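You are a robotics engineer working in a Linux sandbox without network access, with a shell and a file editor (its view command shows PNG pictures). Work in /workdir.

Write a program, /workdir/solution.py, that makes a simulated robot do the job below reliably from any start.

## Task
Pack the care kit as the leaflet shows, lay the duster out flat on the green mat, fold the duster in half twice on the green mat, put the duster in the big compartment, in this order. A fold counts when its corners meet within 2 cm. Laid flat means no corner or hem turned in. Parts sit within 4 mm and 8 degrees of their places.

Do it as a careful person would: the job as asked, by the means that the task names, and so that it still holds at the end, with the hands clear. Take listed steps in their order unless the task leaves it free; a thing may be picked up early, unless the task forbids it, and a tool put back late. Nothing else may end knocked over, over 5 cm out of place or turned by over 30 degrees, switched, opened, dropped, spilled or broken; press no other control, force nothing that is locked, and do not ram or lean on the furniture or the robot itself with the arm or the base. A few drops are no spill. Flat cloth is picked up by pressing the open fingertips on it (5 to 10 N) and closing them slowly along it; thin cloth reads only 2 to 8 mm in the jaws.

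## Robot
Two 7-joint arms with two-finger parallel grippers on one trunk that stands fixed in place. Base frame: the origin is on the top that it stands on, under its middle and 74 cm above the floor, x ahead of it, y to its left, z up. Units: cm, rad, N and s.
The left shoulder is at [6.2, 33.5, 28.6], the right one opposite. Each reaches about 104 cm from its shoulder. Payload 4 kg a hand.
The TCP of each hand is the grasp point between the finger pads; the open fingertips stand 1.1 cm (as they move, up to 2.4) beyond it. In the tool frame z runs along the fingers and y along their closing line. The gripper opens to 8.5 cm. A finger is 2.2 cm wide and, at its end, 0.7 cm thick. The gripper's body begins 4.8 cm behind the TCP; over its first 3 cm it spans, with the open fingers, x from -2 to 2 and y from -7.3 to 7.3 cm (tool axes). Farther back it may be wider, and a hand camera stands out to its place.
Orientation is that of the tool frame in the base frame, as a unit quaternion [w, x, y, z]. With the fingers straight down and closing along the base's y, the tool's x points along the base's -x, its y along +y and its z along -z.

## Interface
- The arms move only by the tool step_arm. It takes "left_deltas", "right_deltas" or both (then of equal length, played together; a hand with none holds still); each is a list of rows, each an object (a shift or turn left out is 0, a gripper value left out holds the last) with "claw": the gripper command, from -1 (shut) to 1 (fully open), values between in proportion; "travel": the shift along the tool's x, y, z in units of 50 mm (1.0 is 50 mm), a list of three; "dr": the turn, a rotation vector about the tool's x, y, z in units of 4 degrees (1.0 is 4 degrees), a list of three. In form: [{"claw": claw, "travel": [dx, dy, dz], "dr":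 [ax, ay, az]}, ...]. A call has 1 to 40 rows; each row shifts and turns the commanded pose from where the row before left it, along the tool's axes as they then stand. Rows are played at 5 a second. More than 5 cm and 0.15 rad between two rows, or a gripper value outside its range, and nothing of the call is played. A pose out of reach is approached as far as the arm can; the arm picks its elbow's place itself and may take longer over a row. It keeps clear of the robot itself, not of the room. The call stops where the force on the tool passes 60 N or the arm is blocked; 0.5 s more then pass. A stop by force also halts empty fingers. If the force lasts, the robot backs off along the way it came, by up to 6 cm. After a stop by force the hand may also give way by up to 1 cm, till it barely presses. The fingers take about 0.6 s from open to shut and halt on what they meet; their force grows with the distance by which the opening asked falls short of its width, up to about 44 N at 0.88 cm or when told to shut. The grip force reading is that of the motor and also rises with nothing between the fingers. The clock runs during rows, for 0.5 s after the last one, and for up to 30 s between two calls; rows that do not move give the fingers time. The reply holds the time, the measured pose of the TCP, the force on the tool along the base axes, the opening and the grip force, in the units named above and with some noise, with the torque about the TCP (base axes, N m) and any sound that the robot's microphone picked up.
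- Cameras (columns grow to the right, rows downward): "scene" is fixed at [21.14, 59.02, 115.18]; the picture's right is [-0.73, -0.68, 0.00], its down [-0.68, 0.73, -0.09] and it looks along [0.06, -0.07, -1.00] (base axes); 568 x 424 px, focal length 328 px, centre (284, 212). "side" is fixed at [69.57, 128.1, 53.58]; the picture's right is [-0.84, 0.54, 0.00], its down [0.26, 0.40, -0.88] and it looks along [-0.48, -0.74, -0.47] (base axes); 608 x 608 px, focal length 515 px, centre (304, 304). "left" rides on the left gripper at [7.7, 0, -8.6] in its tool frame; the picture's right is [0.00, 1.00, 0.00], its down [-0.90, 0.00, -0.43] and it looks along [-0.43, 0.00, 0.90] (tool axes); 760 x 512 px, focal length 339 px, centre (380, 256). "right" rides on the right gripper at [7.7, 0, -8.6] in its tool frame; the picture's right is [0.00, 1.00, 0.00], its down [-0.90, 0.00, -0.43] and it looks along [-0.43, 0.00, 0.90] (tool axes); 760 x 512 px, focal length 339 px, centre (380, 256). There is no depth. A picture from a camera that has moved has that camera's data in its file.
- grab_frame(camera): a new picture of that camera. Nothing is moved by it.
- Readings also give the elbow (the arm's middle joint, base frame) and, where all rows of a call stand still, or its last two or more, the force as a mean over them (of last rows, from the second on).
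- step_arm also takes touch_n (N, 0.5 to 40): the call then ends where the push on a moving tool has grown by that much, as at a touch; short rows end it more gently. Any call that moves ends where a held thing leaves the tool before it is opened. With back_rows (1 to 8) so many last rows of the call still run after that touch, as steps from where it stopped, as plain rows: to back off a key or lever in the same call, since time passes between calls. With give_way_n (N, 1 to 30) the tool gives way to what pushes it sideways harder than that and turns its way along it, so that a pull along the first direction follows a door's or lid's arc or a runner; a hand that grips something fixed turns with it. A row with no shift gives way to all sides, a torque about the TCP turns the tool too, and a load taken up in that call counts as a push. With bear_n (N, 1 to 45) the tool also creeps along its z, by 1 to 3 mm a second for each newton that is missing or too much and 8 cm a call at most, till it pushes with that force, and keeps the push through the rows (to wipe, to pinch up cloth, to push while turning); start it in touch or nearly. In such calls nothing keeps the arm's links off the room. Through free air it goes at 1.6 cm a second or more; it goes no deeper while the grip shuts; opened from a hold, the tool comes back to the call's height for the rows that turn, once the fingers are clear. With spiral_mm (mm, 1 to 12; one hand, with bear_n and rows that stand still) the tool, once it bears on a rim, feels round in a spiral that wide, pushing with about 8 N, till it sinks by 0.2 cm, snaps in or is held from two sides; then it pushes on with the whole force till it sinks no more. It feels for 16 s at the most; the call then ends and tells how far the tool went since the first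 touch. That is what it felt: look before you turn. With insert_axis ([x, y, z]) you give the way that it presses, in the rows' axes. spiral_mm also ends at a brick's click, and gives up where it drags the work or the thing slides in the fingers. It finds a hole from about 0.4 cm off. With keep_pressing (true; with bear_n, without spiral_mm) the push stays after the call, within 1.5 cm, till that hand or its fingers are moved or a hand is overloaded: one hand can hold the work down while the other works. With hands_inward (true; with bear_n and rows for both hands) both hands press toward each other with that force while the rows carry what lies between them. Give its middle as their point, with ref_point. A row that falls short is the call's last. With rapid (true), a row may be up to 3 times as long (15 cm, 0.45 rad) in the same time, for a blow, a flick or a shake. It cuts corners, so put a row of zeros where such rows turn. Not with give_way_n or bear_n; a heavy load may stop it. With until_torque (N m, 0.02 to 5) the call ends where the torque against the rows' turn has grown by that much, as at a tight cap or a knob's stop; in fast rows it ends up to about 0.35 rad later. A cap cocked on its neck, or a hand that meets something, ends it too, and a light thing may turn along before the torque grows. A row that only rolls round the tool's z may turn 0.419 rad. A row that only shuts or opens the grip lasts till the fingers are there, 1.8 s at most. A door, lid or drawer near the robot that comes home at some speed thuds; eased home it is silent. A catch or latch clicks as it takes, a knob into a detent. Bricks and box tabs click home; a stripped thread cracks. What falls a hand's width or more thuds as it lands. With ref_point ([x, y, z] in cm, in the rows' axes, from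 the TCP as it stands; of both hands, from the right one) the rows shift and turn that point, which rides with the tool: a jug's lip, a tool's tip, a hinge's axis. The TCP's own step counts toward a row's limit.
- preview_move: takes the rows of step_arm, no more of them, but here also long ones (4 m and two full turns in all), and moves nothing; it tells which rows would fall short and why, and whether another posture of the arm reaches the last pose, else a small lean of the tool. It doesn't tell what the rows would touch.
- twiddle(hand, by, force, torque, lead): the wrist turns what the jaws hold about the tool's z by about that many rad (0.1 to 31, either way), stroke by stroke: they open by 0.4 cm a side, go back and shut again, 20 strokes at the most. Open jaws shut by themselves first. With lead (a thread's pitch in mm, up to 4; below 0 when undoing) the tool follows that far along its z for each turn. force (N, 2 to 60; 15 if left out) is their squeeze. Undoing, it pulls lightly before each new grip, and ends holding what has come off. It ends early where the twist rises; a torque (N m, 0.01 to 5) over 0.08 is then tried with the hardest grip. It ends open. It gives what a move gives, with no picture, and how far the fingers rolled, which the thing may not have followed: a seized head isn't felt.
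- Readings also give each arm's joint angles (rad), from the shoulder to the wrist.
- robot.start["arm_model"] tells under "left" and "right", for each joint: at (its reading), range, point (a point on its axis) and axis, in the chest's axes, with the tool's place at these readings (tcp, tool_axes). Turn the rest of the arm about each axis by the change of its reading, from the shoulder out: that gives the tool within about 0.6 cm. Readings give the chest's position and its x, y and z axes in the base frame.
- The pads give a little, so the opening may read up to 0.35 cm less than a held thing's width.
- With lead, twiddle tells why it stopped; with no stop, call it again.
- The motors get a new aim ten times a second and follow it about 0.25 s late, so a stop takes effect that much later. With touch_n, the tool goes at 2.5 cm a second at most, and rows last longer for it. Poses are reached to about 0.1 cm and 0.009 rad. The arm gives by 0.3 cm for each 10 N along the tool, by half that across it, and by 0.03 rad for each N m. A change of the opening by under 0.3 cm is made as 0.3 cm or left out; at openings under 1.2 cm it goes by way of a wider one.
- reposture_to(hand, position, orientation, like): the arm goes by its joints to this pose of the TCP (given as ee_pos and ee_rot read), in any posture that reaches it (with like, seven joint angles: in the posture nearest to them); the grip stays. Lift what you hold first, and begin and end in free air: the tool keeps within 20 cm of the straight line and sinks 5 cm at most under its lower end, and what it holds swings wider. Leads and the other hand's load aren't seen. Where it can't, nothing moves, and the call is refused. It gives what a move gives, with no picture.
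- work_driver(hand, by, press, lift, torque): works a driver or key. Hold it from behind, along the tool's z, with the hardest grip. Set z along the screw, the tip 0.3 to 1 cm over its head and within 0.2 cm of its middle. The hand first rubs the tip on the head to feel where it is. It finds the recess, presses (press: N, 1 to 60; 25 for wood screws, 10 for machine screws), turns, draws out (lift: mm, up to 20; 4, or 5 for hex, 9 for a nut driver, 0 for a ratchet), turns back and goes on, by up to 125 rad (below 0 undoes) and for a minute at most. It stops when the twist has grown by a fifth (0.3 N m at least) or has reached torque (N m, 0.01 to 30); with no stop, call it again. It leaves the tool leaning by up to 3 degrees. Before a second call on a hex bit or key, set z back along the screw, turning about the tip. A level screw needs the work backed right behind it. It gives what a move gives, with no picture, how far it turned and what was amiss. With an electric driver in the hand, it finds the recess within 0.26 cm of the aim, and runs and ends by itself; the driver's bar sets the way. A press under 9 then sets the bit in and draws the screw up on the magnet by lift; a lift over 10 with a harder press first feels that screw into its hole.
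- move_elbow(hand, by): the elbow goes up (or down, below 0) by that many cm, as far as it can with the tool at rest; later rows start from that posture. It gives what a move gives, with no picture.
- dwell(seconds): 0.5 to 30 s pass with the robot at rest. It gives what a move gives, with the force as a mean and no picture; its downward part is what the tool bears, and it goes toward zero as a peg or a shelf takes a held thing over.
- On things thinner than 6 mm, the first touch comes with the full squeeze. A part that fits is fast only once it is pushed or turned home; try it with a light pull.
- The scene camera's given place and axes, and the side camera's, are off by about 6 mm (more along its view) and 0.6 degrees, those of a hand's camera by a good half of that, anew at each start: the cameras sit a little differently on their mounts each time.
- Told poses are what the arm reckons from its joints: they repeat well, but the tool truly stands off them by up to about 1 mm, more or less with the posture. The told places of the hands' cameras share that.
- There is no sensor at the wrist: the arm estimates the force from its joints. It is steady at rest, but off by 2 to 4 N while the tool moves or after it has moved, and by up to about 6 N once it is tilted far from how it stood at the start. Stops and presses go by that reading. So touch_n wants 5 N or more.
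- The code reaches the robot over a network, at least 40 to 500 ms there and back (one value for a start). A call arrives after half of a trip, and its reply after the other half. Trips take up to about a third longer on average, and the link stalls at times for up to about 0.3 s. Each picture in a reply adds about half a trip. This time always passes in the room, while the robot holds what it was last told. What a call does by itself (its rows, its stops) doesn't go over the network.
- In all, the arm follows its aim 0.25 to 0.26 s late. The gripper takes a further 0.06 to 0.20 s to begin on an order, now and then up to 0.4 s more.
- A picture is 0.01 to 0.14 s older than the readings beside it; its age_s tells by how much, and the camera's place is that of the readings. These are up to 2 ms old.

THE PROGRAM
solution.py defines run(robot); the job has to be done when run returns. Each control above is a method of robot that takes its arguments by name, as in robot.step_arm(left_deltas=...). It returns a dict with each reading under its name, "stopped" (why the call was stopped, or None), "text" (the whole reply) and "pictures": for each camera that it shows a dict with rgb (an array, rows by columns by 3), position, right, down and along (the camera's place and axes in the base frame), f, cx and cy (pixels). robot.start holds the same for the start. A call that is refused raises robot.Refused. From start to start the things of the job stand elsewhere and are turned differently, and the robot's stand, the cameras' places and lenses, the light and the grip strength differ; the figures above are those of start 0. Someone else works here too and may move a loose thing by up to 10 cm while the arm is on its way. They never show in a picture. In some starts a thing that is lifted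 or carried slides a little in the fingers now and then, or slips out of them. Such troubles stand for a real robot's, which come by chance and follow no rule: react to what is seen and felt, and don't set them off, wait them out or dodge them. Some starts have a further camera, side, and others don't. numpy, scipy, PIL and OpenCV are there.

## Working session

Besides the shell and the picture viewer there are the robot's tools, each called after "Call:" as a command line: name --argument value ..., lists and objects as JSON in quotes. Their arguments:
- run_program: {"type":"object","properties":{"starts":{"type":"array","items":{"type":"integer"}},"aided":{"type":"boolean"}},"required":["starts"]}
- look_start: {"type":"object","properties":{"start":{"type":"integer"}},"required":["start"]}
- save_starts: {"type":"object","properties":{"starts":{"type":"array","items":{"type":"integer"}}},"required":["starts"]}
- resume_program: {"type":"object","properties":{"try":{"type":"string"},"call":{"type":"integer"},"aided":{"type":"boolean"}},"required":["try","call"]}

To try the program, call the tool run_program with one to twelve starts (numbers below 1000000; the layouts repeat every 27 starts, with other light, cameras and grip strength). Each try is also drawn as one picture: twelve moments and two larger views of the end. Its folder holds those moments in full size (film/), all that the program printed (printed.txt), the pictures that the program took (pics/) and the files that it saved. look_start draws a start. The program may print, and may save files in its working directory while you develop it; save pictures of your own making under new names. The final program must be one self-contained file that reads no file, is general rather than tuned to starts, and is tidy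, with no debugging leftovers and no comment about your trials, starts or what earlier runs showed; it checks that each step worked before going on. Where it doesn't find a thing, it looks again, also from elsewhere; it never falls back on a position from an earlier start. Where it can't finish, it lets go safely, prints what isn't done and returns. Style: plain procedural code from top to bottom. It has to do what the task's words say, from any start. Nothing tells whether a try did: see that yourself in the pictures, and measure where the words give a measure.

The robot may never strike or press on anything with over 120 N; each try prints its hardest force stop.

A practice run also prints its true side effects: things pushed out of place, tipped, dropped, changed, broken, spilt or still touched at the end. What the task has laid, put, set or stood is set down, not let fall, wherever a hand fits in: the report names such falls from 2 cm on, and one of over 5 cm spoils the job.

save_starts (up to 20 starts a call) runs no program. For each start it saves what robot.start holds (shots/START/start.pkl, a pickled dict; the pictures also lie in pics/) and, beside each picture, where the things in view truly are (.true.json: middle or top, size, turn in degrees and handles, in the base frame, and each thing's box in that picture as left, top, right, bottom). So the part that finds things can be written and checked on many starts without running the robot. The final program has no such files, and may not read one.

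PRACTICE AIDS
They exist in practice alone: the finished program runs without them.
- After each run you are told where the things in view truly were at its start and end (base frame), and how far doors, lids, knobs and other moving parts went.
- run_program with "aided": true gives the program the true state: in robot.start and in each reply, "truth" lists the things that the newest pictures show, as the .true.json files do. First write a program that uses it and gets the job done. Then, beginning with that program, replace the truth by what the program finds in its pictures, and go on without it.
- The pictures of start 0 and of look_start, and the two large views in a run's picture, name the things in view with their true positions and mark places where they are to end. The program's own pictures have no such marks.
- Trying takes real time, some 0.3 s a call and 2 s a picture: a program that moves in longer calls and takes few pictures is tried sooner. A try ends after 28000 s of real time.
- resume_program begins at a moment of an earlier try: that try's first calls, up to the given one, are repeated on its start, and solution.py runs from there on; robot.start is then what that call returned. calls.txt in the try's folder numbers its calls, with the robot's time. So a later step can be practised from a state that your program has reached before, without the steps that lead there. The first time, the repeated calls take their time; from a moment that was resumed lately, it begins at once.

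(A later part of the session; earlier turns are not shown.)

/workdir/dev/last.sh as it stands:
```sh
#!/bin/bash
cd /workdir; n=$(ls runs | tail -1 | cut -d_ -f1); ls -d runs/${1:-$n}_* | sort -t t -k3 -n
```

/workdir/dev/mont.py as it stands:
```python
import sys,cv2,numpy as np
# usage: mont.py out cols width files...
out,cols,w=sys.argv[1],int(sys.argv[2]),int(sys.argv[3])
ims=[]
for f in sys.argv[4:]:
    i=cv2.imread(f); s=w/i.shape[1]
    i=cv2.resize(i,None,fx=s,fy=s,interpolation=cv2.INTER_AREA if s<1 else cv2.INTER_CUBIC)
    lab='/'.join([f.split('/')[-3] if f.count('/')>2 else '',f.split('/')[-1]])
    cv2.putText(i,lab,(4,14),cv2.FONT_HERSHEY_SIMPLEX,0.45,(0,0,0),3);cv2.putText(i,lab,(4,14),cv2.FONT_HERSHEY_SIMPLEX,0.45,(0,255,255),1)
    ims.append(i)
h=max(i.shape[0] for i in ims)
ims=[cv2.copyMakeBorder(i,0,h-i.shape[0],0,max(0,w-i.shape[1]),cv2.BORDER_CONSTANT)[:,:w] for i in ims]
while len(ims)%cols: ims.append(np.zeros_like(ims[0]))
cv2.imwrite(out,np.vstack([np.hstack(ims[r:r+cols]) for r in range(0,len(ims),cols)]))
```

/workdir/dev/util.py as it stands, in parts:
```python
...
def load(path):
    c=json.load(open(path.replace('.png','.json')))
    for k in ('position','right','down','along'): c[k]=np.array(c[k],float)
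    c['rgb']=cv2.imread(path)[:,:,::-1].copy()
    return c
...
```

View /tmp/a.png

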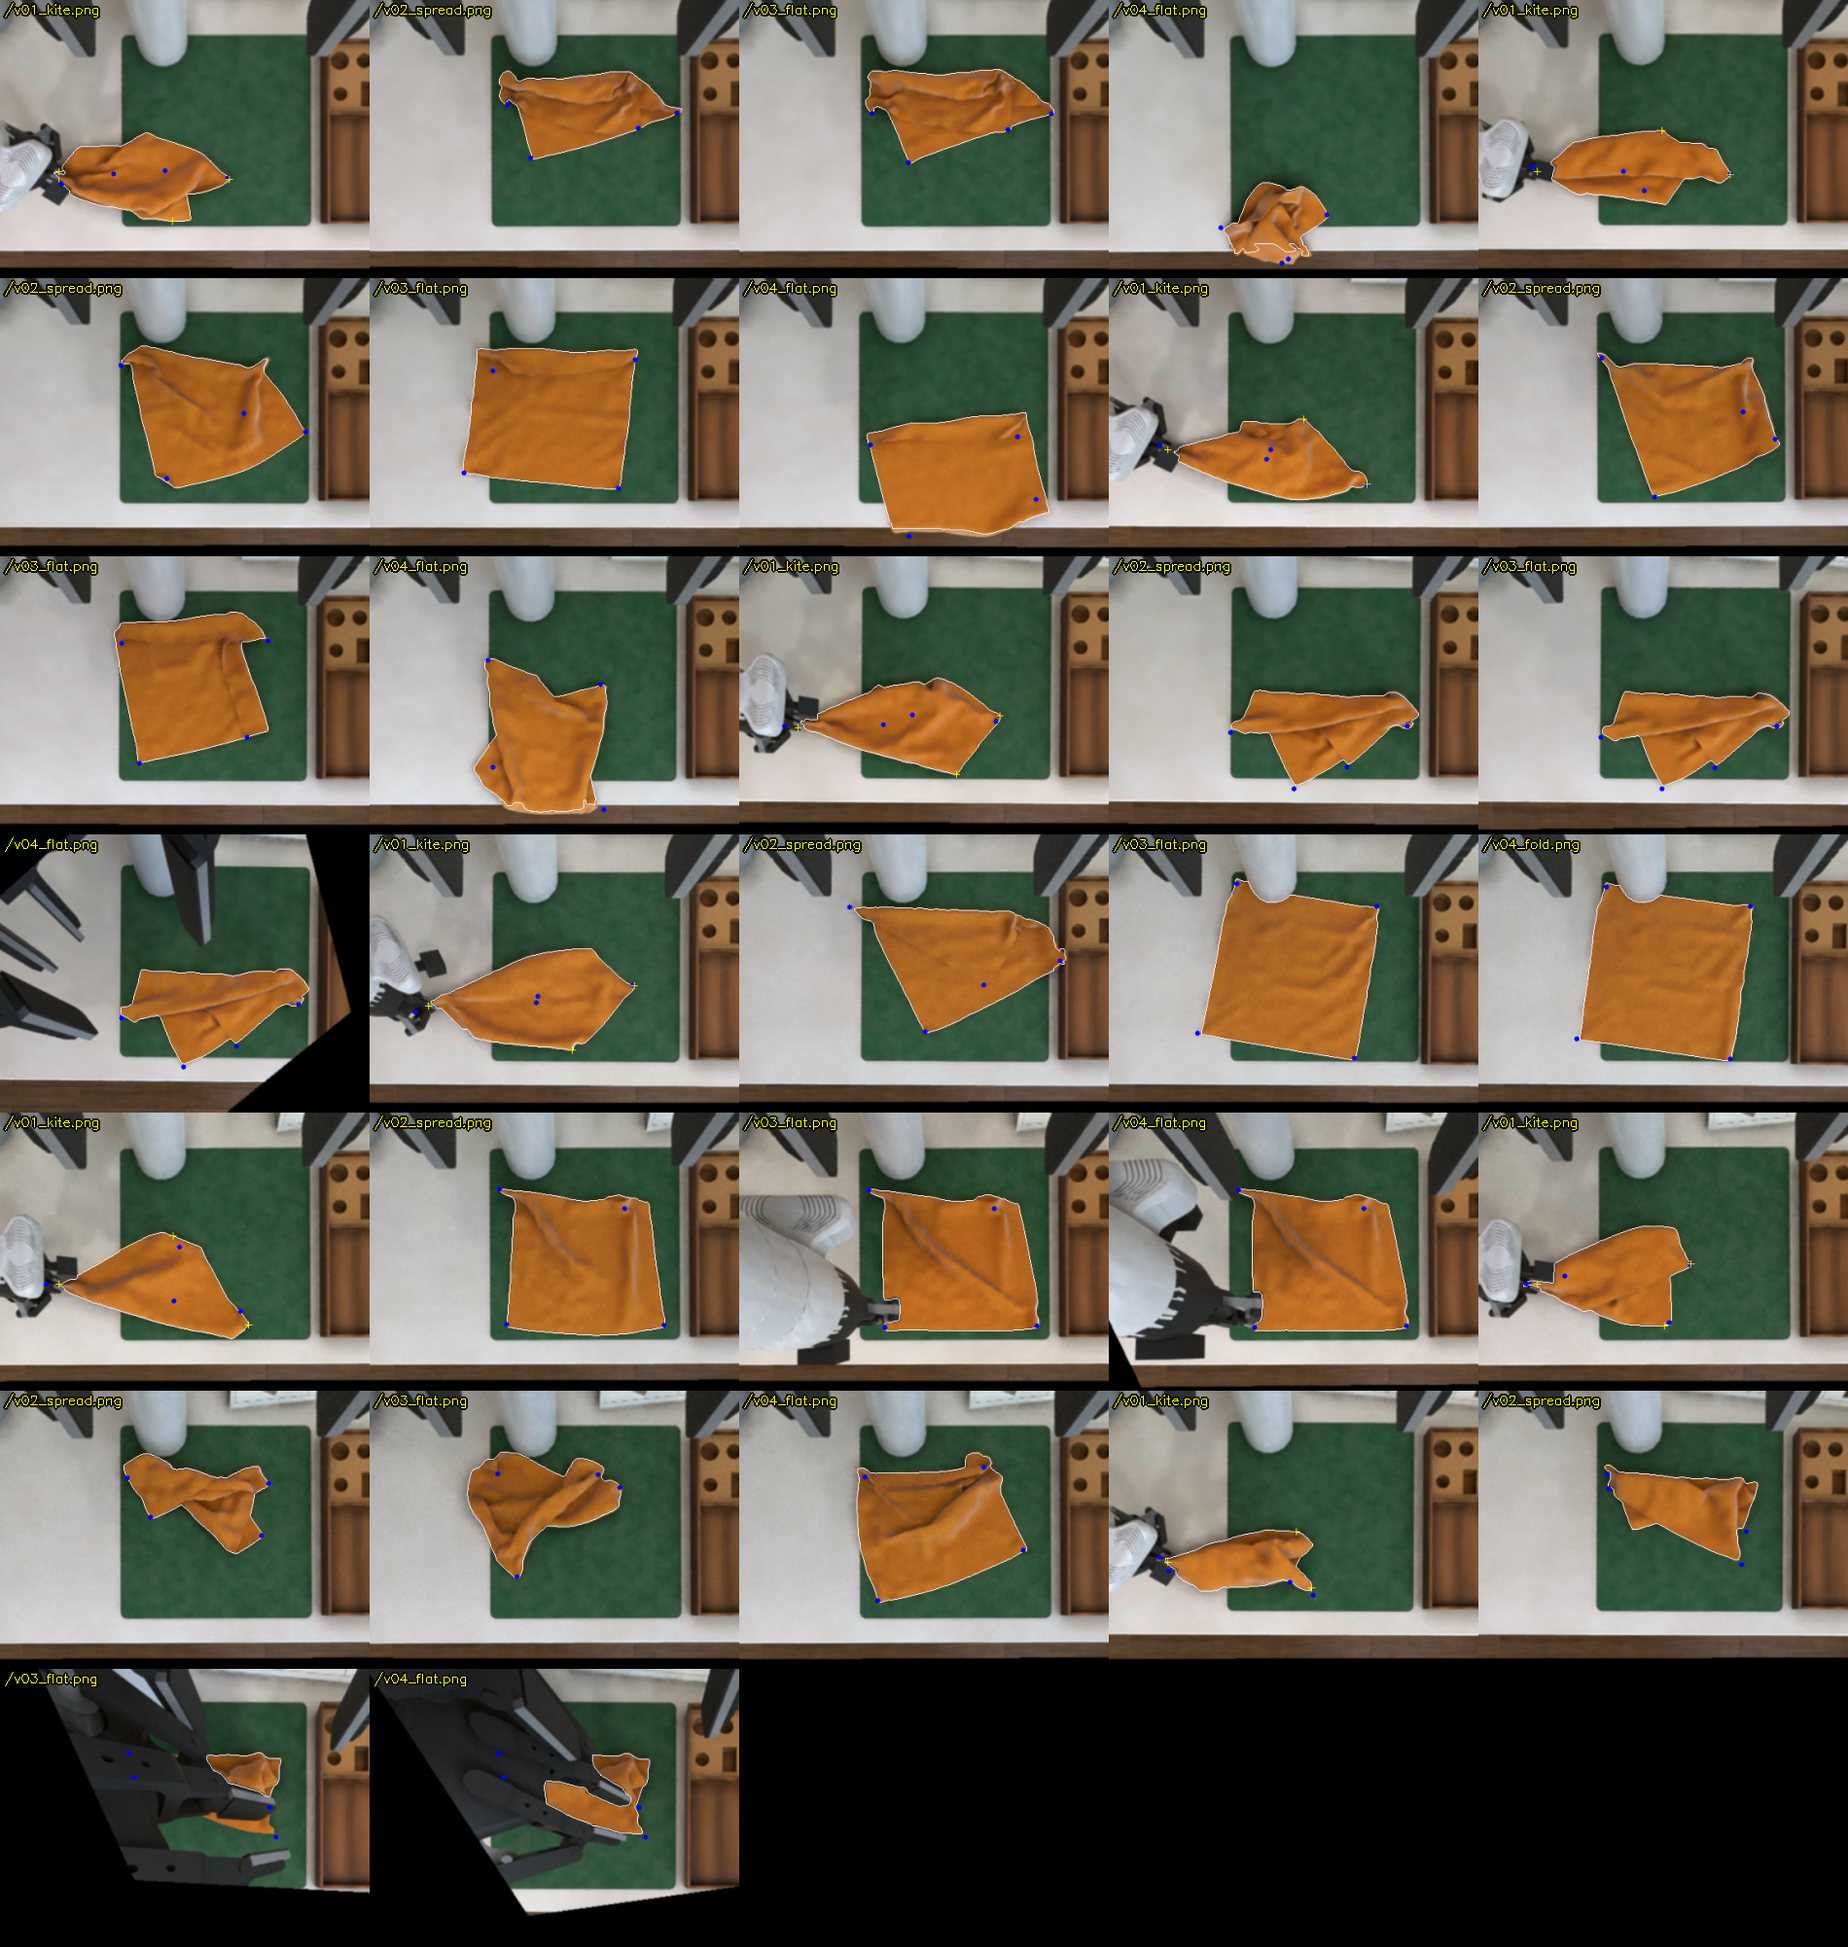

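```bash
cd /workdir && for d in $(dev/last.sh); do echo == $d; grep SHORT $d/log.txt | head -3 | cut -c1-420; done; python3 - <<'E'
import pickle,numpy as np
s=pickle.load(open('shots/0/start.pkl','rb'))
for h in ('left','right'):
    m=s['arm_model'][h]
    print(h); print(np.array(m['at'])); print(np.array(m['point'])); print(np.array(m['axis'])); print(m['tcp'])
E
```

```text
== runs/009_start0
[47 t113 r381] SHORT {left: [[45.70 35.08 34.00 -3.29 0.00 0.00] [27.21 35.23 9.52 -3.28 -0.09 -0.02] [-0.22 0.28 -0.11 2.44 0.04 0.52 0.21]], right: [[45.70 26.70 34.00 -1.61 0.19 0.25] [19.66 29.36 9.01 -1.65 -0.01 0.09] [1.41 0.92 0.15 1.14 -0.18 1.02 0.26]]} stopped in row 4 (left hand): the arm was blocked (hand on the other arm); the commanded pose is now the measured one [left joints allow a turn about the too
[48 t119 r419] SHORT {left: [[13.00 35.08 3.00 -3.29 -0.65 -0.15] [43.27 35.46 22.72 -3.28 -0.08 -0.04] [-0.18 0.30 -0.12 1.78 0.00 1.14 0.21]], right: [[14.00 26.70 3.00 -1.61 -0.12 0.15] [38.42 28.79 21.50 -1.54 0.10 0.12] [0.88 1.04 -0.84 0.67 0.77 1.48 0.24]]} stopped in row 17 (right hand): the force on the tool passed its limit at 60 N (the readings are from after the stop) (hand on the other arm); the commande
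== runs/009_start3
[51 t136 r473] SHORT {left: [[13.00 53.34 3.00 -4.02 -0.02 -0.14] [26.95 53.28 10.57 -4.02 -0.00 -0.00] [-3.06 -0.66 -1.83 2.26 -0.85 0.90 2.67]], right: [[14.00 26.70 3.00 -2.45 -0.29 0.17] [27.51 26.81 10.05 -2.46 0.00 -0.00] [1.40 0.98 0.42 1.00 -0.36 1.23 -0.34]]} None [left hand out of reach, approached as far as the arm can: row 14 (row 14: the arm would meet the other arm; short by 0.6 cm and 0.0 rad) left joi
== runs/009_start4
[51 t152 r483] SHORT {left: [[13.00 44.69 3.00 -2.12 -0.24 -0.35] [25.13 44.87 9.01 -2.11 -0.05 -0.02] [-2.86 -0.55 -1.91 2.44 -0.79 0.72 0.54]], right: [[14.00 26.70 3.00 -0.55 -0.41 0.40] [25.96 26.51 8.89 -0.55 -0.01 -0.00] [1.22 0.95 -0.05 1.05 0.04 1.14 1.33]]} stopped in row 17 (left hand): the arm was blocked (arm near the other arm); the commanded pose is now the measured one [left joints allow a turn about t
== runs/009_start5
[28 t91 r261] SHORT {left: [[15.50 54.78 3.00 -2.76 -0.03 -0.07] [30.16 54.69 11.66 -2.76 0.00 -0.00] [-3.06 -0.67 -1.87 2.15 -0.81 0.95 1.30]], right: [[15.50 25.22 3.00 -1.63 -0.10 0.07] [30.16 25.22 11.54 -1.62 -0.00 -0.00] [1.27 0.93 0.23 1.01 -0.20 1.22 0.46]]} stopped in row 14 (left hand): the arm was blocked (arm near the other arm); the commanded pose is now the measured one [left hand out of reach, approach
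[34 t106 r281] SHORT {right: [[31.81 27.46 14.55 -2.29 0.00 0.00] [32.80 26.63 13.91 -2.35 -0.02 0.02] [1.26 0.97 0.35 0.86 -0.32 1.34 -0.19]], left: [[40.19 36.96 14.55 -2.29 0.00 0.00] [40.04 37.53 14.51 -2.31 0.01 -0.04] [-0.76 0.43 -0.77 2.07 0.36 0.79 -1.06]]} None [left joints allow a turn about the tool's z of: [5.236, -2.967] right joints allow a turn about the tool's z of: [3.142, -3.491] stops so far: 1]
[37 t112 r301] SHORT {right: [[31.81 27.46 4.55 -2.29 0.00 0.00] [32.75 26.60 4.38 -2.33 -0.01 0.01] [1.27 1.08 0.35 0.96 -0.35 1.16 -0.14]], left: [[40.19 36.96 4.55 -2.29 0.00 0.00] [39.62 37.61 4.53 -2.31 0.01 -0.01] [-0.55 0.62 -0.54 2.20 0.67 0.47 -1.35]]} None [left joints allow a turn about the tool's z of: [5.061, -3.142] right joints allow a turn about the tool's z of: [3.142, -3.665] stops so far: 1]
== runs/009_start6
== runs/009_start10
[40 t100 r289] SHORT {right: [[32.00 -8.00 22.00 -1.57 0.00 0.00] [36.85 29.49 11.49 -0.00 0.00 -0.00] [1.10 1.15 -0.04 0.52 0.04 1.47 2.02]]} None [right hand out of reach, approached as far as the arm can: row 1 (row 1: the arm would meet the other arm; short by 2.2 cm and 0.017 rad) right joints allow a turn about the tool's z of: [5.236, -1.047]]
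[41 t103 r292] SHORT {left: [[31.70 39.00 37.00 -3.14 0.00 0.00] [32.08 40.46 35.22 -3.14 0.00 0.00] [-2.21 -0.67 -0.99 1.78 -0.56 1.74 1.24]]} None [left hand out of reach, approached as far as the arm can: row 9 (row 9: the arm would meet the other arm; short by 2.2 cm and 0.0 rad) left joints allow a turn about the tool's z of: [0.698, 0.0]]
[44 t107 r298] SHORT {right: [[37.62 31.18 2.50 0.01 0.05 0.00] [37.59 31.22 5.64 0.01 0.05 0.01] [1.12 1.24 -0.03 0.51 0.07 1.37 2.01]], left: [[37.12 57.38 2.45 -3.13 0.00 0.00] [37.04 57.32 5.81 -3.13 -0.00 -0.00] [-3.06 -1.07 -1.76 1.99 -1.16 1.22 1.77]]} None [left hand out of reach, approached as far as the arm can: row 3 (row 3: the arm would meet the other arm; short by 0.4 cm and 0.0 rad) left joints allow a
== runs/009_start11
[54 t147 r516] SHORT {left: [[13.00 48.61 10.00 -3.03 -0.12 -0.27] [13.07 48.58 7.57 -3.03 -0.12 -0.27] [-1.85 0.64 -0.97 2.40 0.66 0.78 0.22]], right: [[14.00 26.70 10.00 -1.46 -0.17 0.09] [14.21 26.66 6.87 -1.46 -0.17 0.09] [1.38 0.89 0.07 1.29 -0.30 0.95 0.52]]} None [right hand out of reach, approached as far as the arm can: row 2 (row 2: the arm would meet the other arm; short by 0.7 cm and 0.0 rad) left joints 
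== runs/009_start13
[35 t90 r291] SHORT {right: [[29.63 50.47 2.61 -1.24 -0.22 0.66] [30.77 49.95 2.76 -1.23 -0.24 0.71] [1.08 1.37 -0.09 0.58 -0.66 0.75 1.22]], left: [[26.34 51.68 2.45 -3.29 0.00 0.00] [26.67 51.88 3.48 -3.31 0.02 -0.06] [-3.11 -1.17 -1.61 2.35 -1.29 1.32 2.43]]} None [left joints allow a turn about the tool's z of: [0.524, -1.92] right joints allow a turn about the tool's z of: [4.189, -2.094]]
[37 t94 r320] SHORT {right: [[29.63 50.47 4.71 -1.24 -0.22 0.66] [30.78 50.51 3.76 -1.29 -0.22 0.69] [0.99 1.44 -0.64 0.49 0.10 0.76 0.86]], left: [[26.34 51.68 4.55 -3.29 0.00 0.00] [26.26 52.05 3.77 -3.24 0.03 -0.04] [-3.11 -1.16 -1.59 2.37 -1.29 1.31 2.38]]} None [left joints allow a turn about the tool's z of: [0.698, 0.0] right joints allow a turn about the tool's z of: [0.175, -2.269]]
[40 t98 r333] SHORT {right: [[32.00 -8.00 22.00 -1.57 0.00 0.00] [31.50 50.89 10.65 -1.27 -0.21 0.68] [1.02 1.36 -0.62 0.40 0.11 0.90 0.83]]} None [right hand out of reach, approached as far as the arm can: row 1 (row 1: the arm would meet the other arm; short by 0.9 cm and 0.087 rad) right joints allow a turn about the tool's z of: [0.0, -0.175]]
left
[ 0.34627  0.33528  0.8875   1.77971 -0.28309  1.1582  -2.51293]
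[[  6.    33.   -12.83]
 [  6.18  33.51   0.  ]
 [ 12.91  31.76  19.87]
 [ 19.72  28.87  39.57]
 [ 35.49  39.56  31.09]
 [ 43.36  45.26  26.87]
 [ 43.41  45.25  10.12]]
[[ 0.000e+00  0.000e+00 -1.000e+00]
 [ 3.394e-01  9.406e-01  0.000e+00]
 [ 3.094e-01 -1.117e-01  9.443e-01]
 [-4.746e-01  8.424e-01  2.551e-01]
 [ 7.419e-01  5.388e-01 -3.991e-01]
 [-5.880e-01  8.089e-01 -1.100e-03]
 [ 2.400e-03  4.000e-04 -1.000e+00]]
[43.44, 45.25, -4.08]
right
[ 0.84073  0.42534 -0.01065  1.40132  0.00489  1.31441  2.28952]
[[  6.   -33.   -12.83]
 [  6.4  -33.36   0.  ]
 [ 12.66 -27.32  19.17]
 [ 17.97 -20.43  38.33]
 [ 30.78  -4.84  33.06]
 [ 37.51   2.89  30.38]
 [ 37.51   2.9   13.64]]
[[ 0.000e+00  0.000e+00  1.000e+00]
 [-7.451e-01  6.669e-01  0.000e+00]
 [-2.751e-01 -3.074e-01 -9.109e-01]
 [-7.516e-01  6.596e-01  4.400e-03]
 [-6.373e-01 -7.279e-01  2.530e-01]
 [-7.524e-01  6.587e-01 -2.000e-04]
 [-6.000e-04 -3.000e-04  1.000e+00]]
[37.52, 2.91, -0.57]
```

```bash
cd /workdir && head -30 layouts.txt | cut -c1-260; cat shots/0/pics/000_scene.true.json | head -c 3500
```

```text
--- 0 ['scene', 'right', 'left', 'side'] [43.45, 45.25, 24.48] [37.51, 2.92, 28.01] [0.01, -0.01, 28.58] [6.0, 33.0, -12.83] [6.0, -33.0, -12.83]
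  scene [ 21.14  59.02 115.18] [ 0.0618 -0.0668 -0.9959] 328.0 (424, 568, 3) 338.9 (512, 760, 3)
    big compartment [30.2, 72.5, 0.6] [19.0, 19.0] 90.0 
    care case [23.7, 72.5, 1.3] [20.0, 33.0, 2.6] 90.0 
    cleaner bottle [1.6, 77.1, 4.3] [3.2, 3.2, 8.5] 76.0 
    duster [21.5, 14.2, 2.2] None None 0.19
    folded teal t-shirt [24.7, -12.9, 1.0] [18.9, 22.9, 2.1] 89.0 
    fret eraser [22.0, 91.4, 1.4] [2.4, 4.4, 2.8] -10.0 
    green mat [22.7, 43.0, 0.2] [35.6, 36.0] 90.0 
    lemon oil bottle [5.7, 88.6, 3.8] [2.6, 2.6, 7.5] -151.0 
    pick tin [-1.1, 87.2, 1.5] [4.7, 4.7, 3.0] -167.0 
    steel slide [13.3, 87.4, 2.8] [2.4, 2.3, 5.5] 107.0 
    string wax stick [28.0, 85.3, 3.2] [2.0, 2.0, 6.4] -8.0 
    string winder [34.8, 89.4, 1.1] [6.8, 4.8, 2.2] -178.0 
--- 1 ['scene', 'right', 'left', 'side'] [40.17, 49.68, 30.35] [37.6, 0.92, 26.65] [0.0, -0.0, 28.56] [6.0, 33.0, -12.83] [6.0, -33.0, -12.83]
  scene [ 42.7   48.58 112.94] [-0.1509  0.0542 -0.9871] 441.6 (424, 568, 3) 338.9 (512, 760, 3)
    big compartment [25.2, 72.5, 0.6] [19.0, 19.0] 90.0 
    care case [18.7, 72.5, 1.3] [20.0, 33.0, 2.6] 90.0 
    cleaner bottle [-5.5, 83.9, 4.3] [3.2, 3.2, 8.5] -74.0 
    duster [20.9, 14.8, 2.3] None None 0.21
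    folded teal t-shirt [19.7, -12.9, 1.0] [18.9, 22.9, 2.1] 89.0 
    fret eraser [20.6, 97.4, 1.4] [2.4, 4.4, 2.8] 137.0 
    green mat [17.7, 43.0, 0.2] [35.6, 36.0] 90.0 
    lemon oil bottle [32.3, 96.5, 3.8] [2.6, 2.6, 7.5] -24.0 
    pick tin [5.5, 87.5, 1.5] [4.7, 4.7, 3.0] -25.0 
    steel slide [12.1, 92.8, 2.8] [2.4, 2.3, 5.5] -87.0 
    string wax stick [11.3, 97.1, 3.2] [2.0, 2.0, 6.4] -39.0 
    string winder [20.3, 88.8, 1.1] [6.8, 4.8, 2.2] -173.0 
--- 2 ['scene', 'right', 'left', 'side'] [6.47, 80.12, 26.22] [37.46, 3.4, 29.44] [-0.0, 0.0, 28.58] [6.0, 33.0, -12.83] [6.0, -33.0, -12.83]
  scene [ 46.09  88.44 111.8 ] [-0.1874 -0.256  -0.9483] 360.7 (424, 568, 3) 338.9 (512, 760, 3)
{"time_s": 0.0, "things": [{"name": "string wax stick", "centre": [28.0, 85.3, 3.2], "size": [2.0, 2.0, 6.4], "yaw": -8.0, "tilt": 0, "foot_top_z": [0.0, 6.4], "box": [208, 283, 218, 292]}, {"name": "cleaner bottle", "centre": [1.6, 77.1, 4.3], "size": [3.2, 3.2, 8.5], "yaw": 76.0, "tilt": 0, "foot_top_z": [0.0, 8.5], "box": [283, 318, 293, 332]}, {"name": "lemon oil bottle", "centre": [5.7, 88.6, 3.8], "size": [2.6, 2.6, 7.5], "yaw": -151.0, "tilt": 0, "foot_top_z": [0.0, 7.5], "box": [250, 335, 259, 349]}, {"name": "pick tin", "centre": [-1.1, 87.2, 1.5], "size": [4.7, 4.7, 3.0], "yaw": -167.0, "tilt": 0, "foot_top_z": [0.0, 3.0], "box": [266, 344, 280, 361]}, {"name": "steel slide", "centre": [13.3, 87.4, 2.8], "size": [2.4, 2.3, 5.5], "yaw": 107.0, "tilt": 0, "foot_top_z": [0.0, 5.5], "box": [236, 317, 245, 329]}, {"name": "fret eraser", "centre": [22.0, 91.4, 1.4], "size": [2.4, 4.4, 2.8], "yaw": -10.0, "tilt": 0, "foot_top_z": [0.0, 2.8], "box": [206, 305, 222, 320]}, {"name": "string winder", "centre": [34.8, 89.4, 1.1], "size": [6.8, 4.8, 2.2], "yaw": -178.0, "tilt": 0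, "foot_top_z": [0.0, 2.2], "box": [185, 270, 198, 293]}, {"name": "duster", "centre": [21.5, 14.2, 2.2], "corners": [[26.0, 6.8, 0.5], [26.8, 22.1, 0.1], [16.3, 18.4, 1.3], [13.5, 9.9, 0.7]], "top_z": 7.2, "own_corners": [[13.5, 9.9, 0.7], [17.9, 16.8, 0.1], [26.8, 22.1, 0.1], [19.4, 5.5, 0.1]], "lies_open": 0.19, "box": [342, 128, 390, 169]}, {"name": "green mat", "top": [22.7, 43.0, 0.2], "size": [35.6, 36.0], "yaw": 90.0}, {"name": "big compartment", "top": [30.2, 72.5, 0.6], "size": [19.0, 19.0], "yaw": 90.0}, {"name": "folded teal t-shirt", "centre": [25.0, -12.5, 3.1], "size": [18.9, 22.9, 2.1], "yaw": 91.0, "tilt": 0, "foot_top_z": [1.8, 4.3], "box": [389, 54, 407, 105]}, {"name": "folded teal t-shirt", "centre": [24.7, -12.9, 1.0], "size": [18.9, 22.9, 2.1], "yaw": 89.0, "tilt": 0, "foot_top_z": [-0.2, 2.2]}, {"name": "care case", "centre": [23.7, 72.5, 1.3], "size": [20.0, 33.0, 2.6], "yaw": 90.0, "tilt": 0, "foot_top_z": [0.0, 2.6], "box": [194, 214, 305, 324]}]}
```

```bash
cd /workdir && python3 - <<'E'
import json,glob,numpy as np,cv2
ims=[]
for k in range(27):
    T={}
    for f in glob.glob(f'shots/{k}/pics/*.true.json'):
        for t in json.load(open(f))['things']: T[t['name']]=t
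    im=np.full((260,260,3),255,np.uint8)
    P=lambda p:(int((p[1]-28)*3.3),int((p[0]+28)*3.3))
    for n,t in T.items():
        if 'size' not in t or t['size'] is None: continue
        c=t.get('centre',t.get('top')); a=np.radians(t['yaw']); R=np.array([[np.cos(a),-np.sin(a)],[np.sin(a),np.cos(a)]])
        pts=[P(np.array(c[:2])+R@(np.array(t['size'][:2])*s/2)) for s in ((1,1),(1,-1),(-1,-1),(-1,1))]
        col={'cleaner':(255,0,0),'lemon':(0,200,200),'string wax':(200,0,200),'pick':(0,0,255),'steel':(120,120,120),'fret':(0,160,0),'string winder':(0,0,0)}
        cc=[v for q,v in col.items() if n.startswith(q)]
        if cc: cv2.fillPoly(im,[np.array(pts)],cc[0])
        else: cv2.polylines(im,[np.array(pts)],True,(0,100,200),1)
        if 'leaf' in n and k<4: print(t)
    cv2.circle(im,P((6,33)),15,(0,0,0),1); cv2.putText(im,str(k),(3,250),0,0.6,(0,0,0),1); cv2.rectangle(im,(0,0),(259,259),(0,0,0),1)
    ims.append(im)
ims.append(ims[0]*0)
cv2.imwrite('/tmp/a.png',np.vstack([np.hstack(ims[r:r+7]) for r in range(0,28,7)]))
E
ls runs | head -30; ls runs/002_start0/pics runs/003_start0/pics 2>/dev/null | grep -v json | head -40
```

```text
{'name': 'leaflet', 'centre': [-13.9, 59.7, 13.3], 'size': [42.0, 19.3, 26.5], 'yaw': 85.0, 'tilt': 0, 'foot_top_z': [0.0, 26.5], 'box': [0, 0, 379, 75]}
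{'name': 'leaflet', 'centre': [-12.1, 67.0, 13.3], 'size': [42.0, 19.3, 26.5], 'yaw': 89.0, 'tilt': 0, 'foot_top_z': [0.0, 26.5], 'box': [0, 0, 497, 82]}
003_start0
004_start0
005_start1
005_start2
005_start3
005_start4
006_start1
007_start1
008_start3
008_start4
008_start5
008_start6
009_start0
009_start10
009_start11
009_start13
009_start3
009_start4
009_start5
009_start6
runs/003_start0/pics:
000_left.png
000_right.png
000_scene.png
000_side.png
002_left.png
005_left.png
007_left.png
010_left.png
013_left.png
016_left.png
019_left.png
022_left.png
024_left.png
026_right.png
027_scene.png
```

View /tmp/a.png

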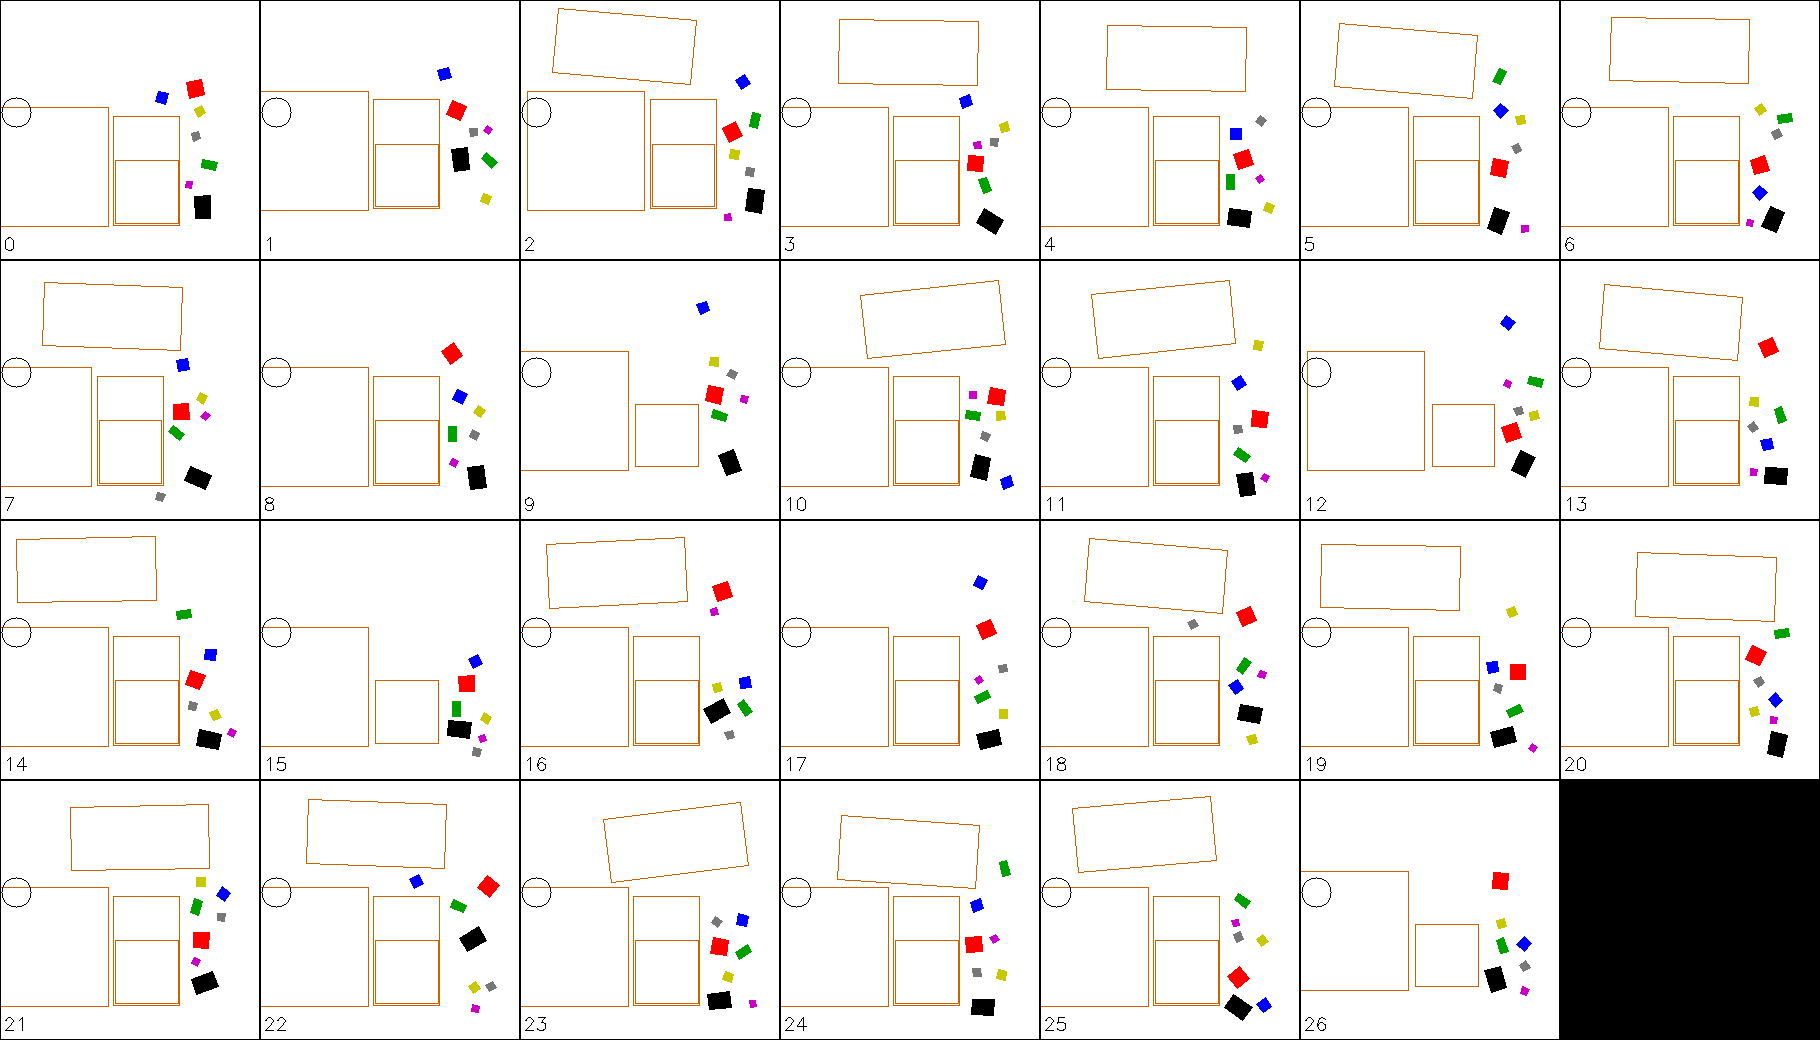

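```bash
cd /workdir && ls runs/004_start0/pics | grep -v json | tr '\n' ' '; python3 dev/mont.py /tmp/a.png 3 640 $(ls runs/003_start0/pics/0*_left.png | tail -9); for f in $(ls runs/003_start0/pics/0*_left.json | tail -9); do python3 -c "
import json,sys;c=json.load(open('$f'));print('$f'[-14:],c['position'],c['along'],c['f'])"; done
```

```text
000_left.png 000_right.png 000_scene.png 000_side.png 005_right.png 009_right.png 011_side.png 014_side.png 015_scene.png 016_right.png /002_left.json [22.41, 75.05, 33.61] [0.4326, 0.002, -0.9015] 338.9
/005_left.json [4.32, 72.16, 23.64] [0.4321, 0.0022, -0.9018] 338.9
/007_left.json [12.34, 88.01, 28.6] [0.4284, 0.0012, -0.9036] 338.9
/010_left.json [15.05, 79.73, 33.7] [0.0029, -0.4284, -0.9036] 338.9
/013_left.json [15.94, 66.1, 21.87] [-0.8124, -0.0034, -0.5831] 338.9
/016_left.json [8.02, 77.08, 13.77] [-0.8123, -0.0023, -0.5832] 338.9
/019_left.json [22.64, 72.01, 18.59] [-0.429, -0.0004, -0.9033] 338.9
/022_left.json [19.71, 88.04, 22.67] [-0.432, 0.0023, -0.9019] 338.9
/024_left.json [39.96, 88.09, 22.45] [-0.4347, 0.0038, -0.9006] 338.9
```

View /tmp/a.png

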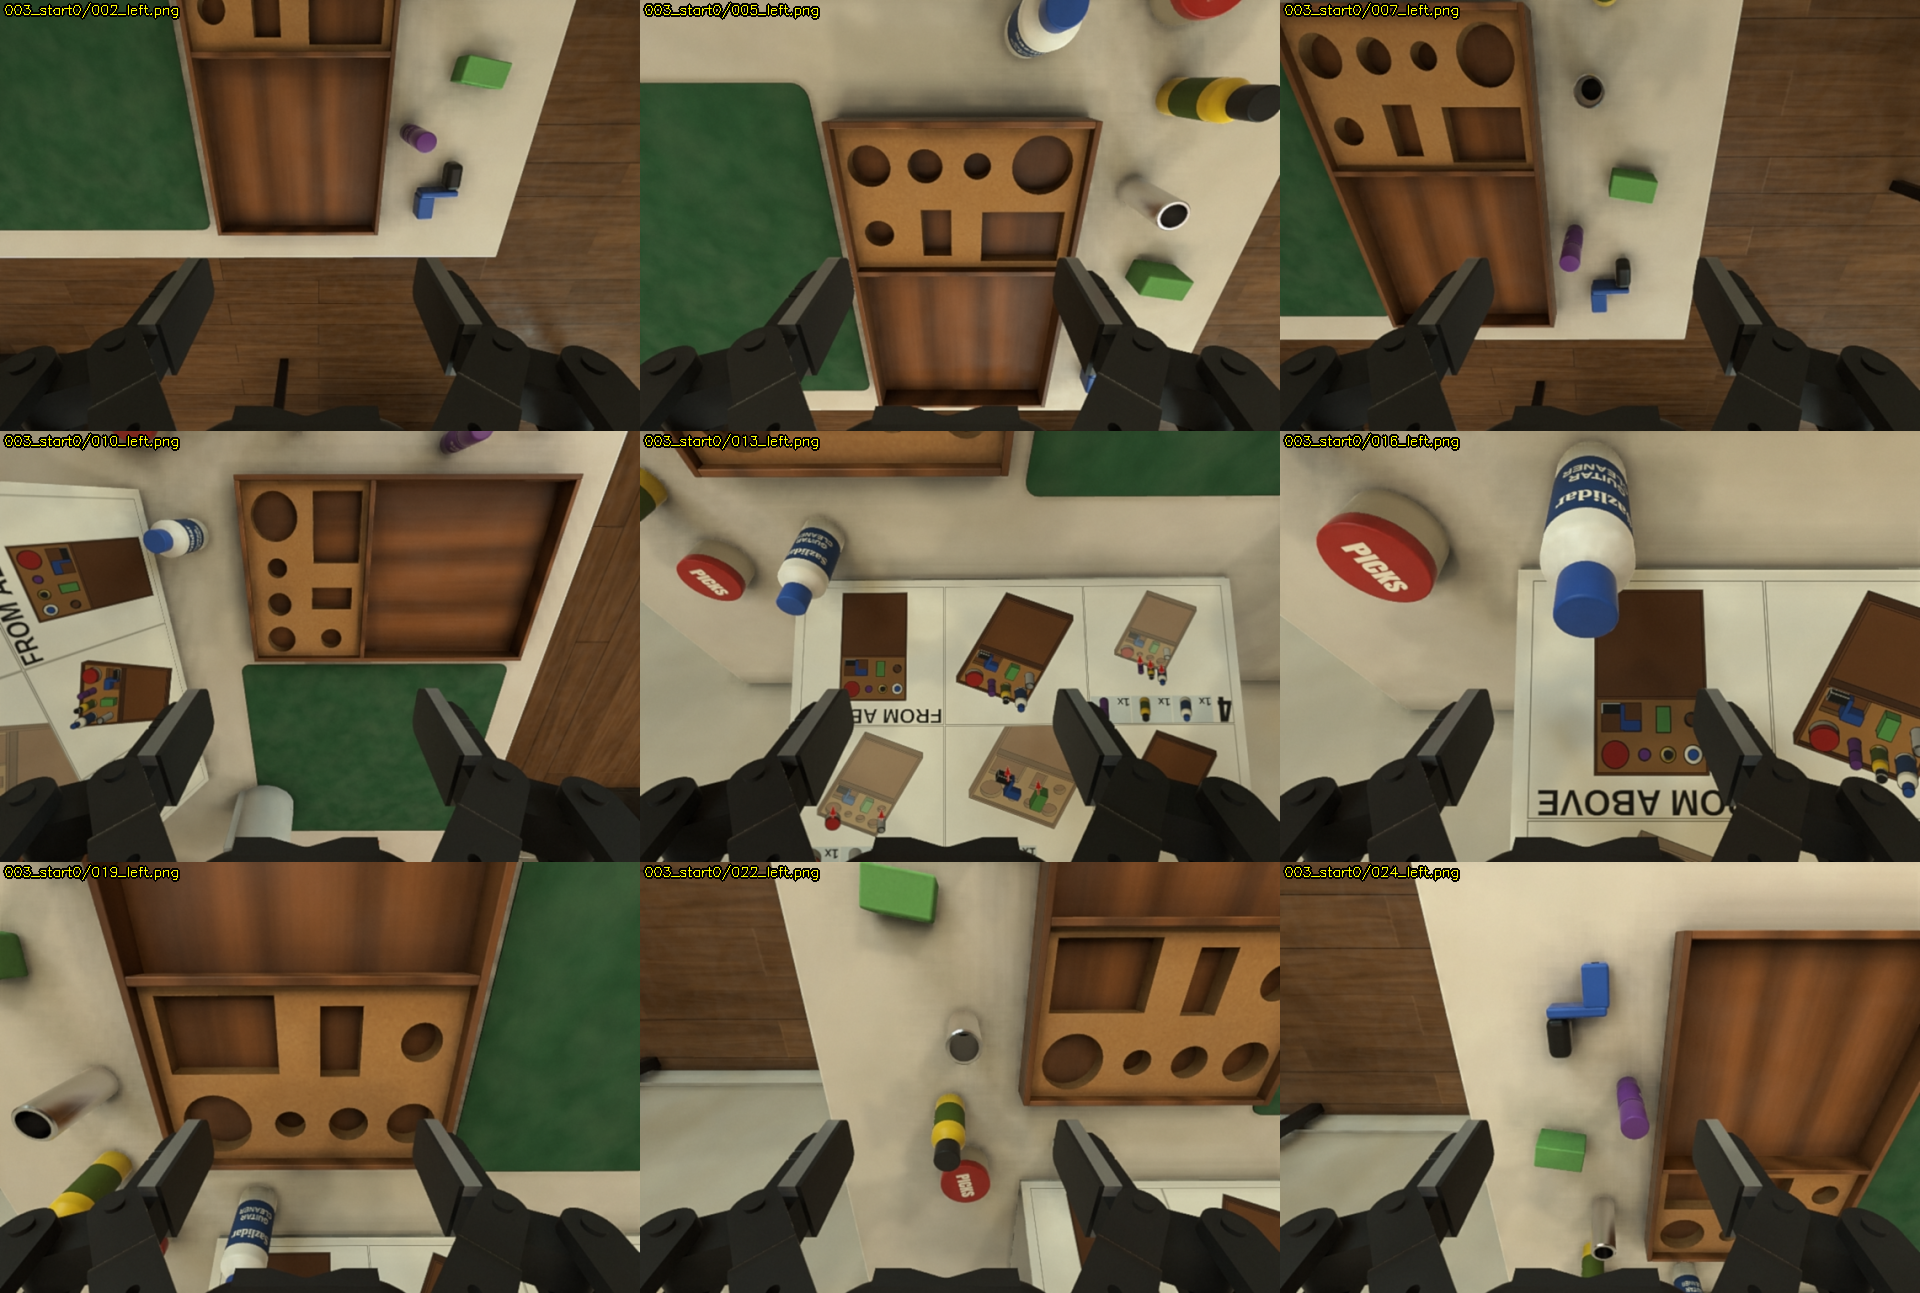

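```bash
cd /workdir && python3 - <<'E'
import cv2,numpy as np
a=cv2.imread('runs/003_start0/pics/019_left.png')[120:380,0:600]
b=cv2.imread('runs/003_start0/pics/024_left.png')[100:400,260:460]
c=cv2.imread('runs/003_start0/pics/005_left.png')[0:300,420:760]
a=cv2.resize(a,None,fx=2.7,fy=2.7,interpolation=cv2.INTER_CUBIC)
d=cv2.resize(np.hstack([b,c]),None,fx=3,fy=3,interpolation=cv2.INTER_CUBIC)
cv2.imwrite('/tmp/a.png',np.vstack([a,d]))
E
```

```text
(no output)
```

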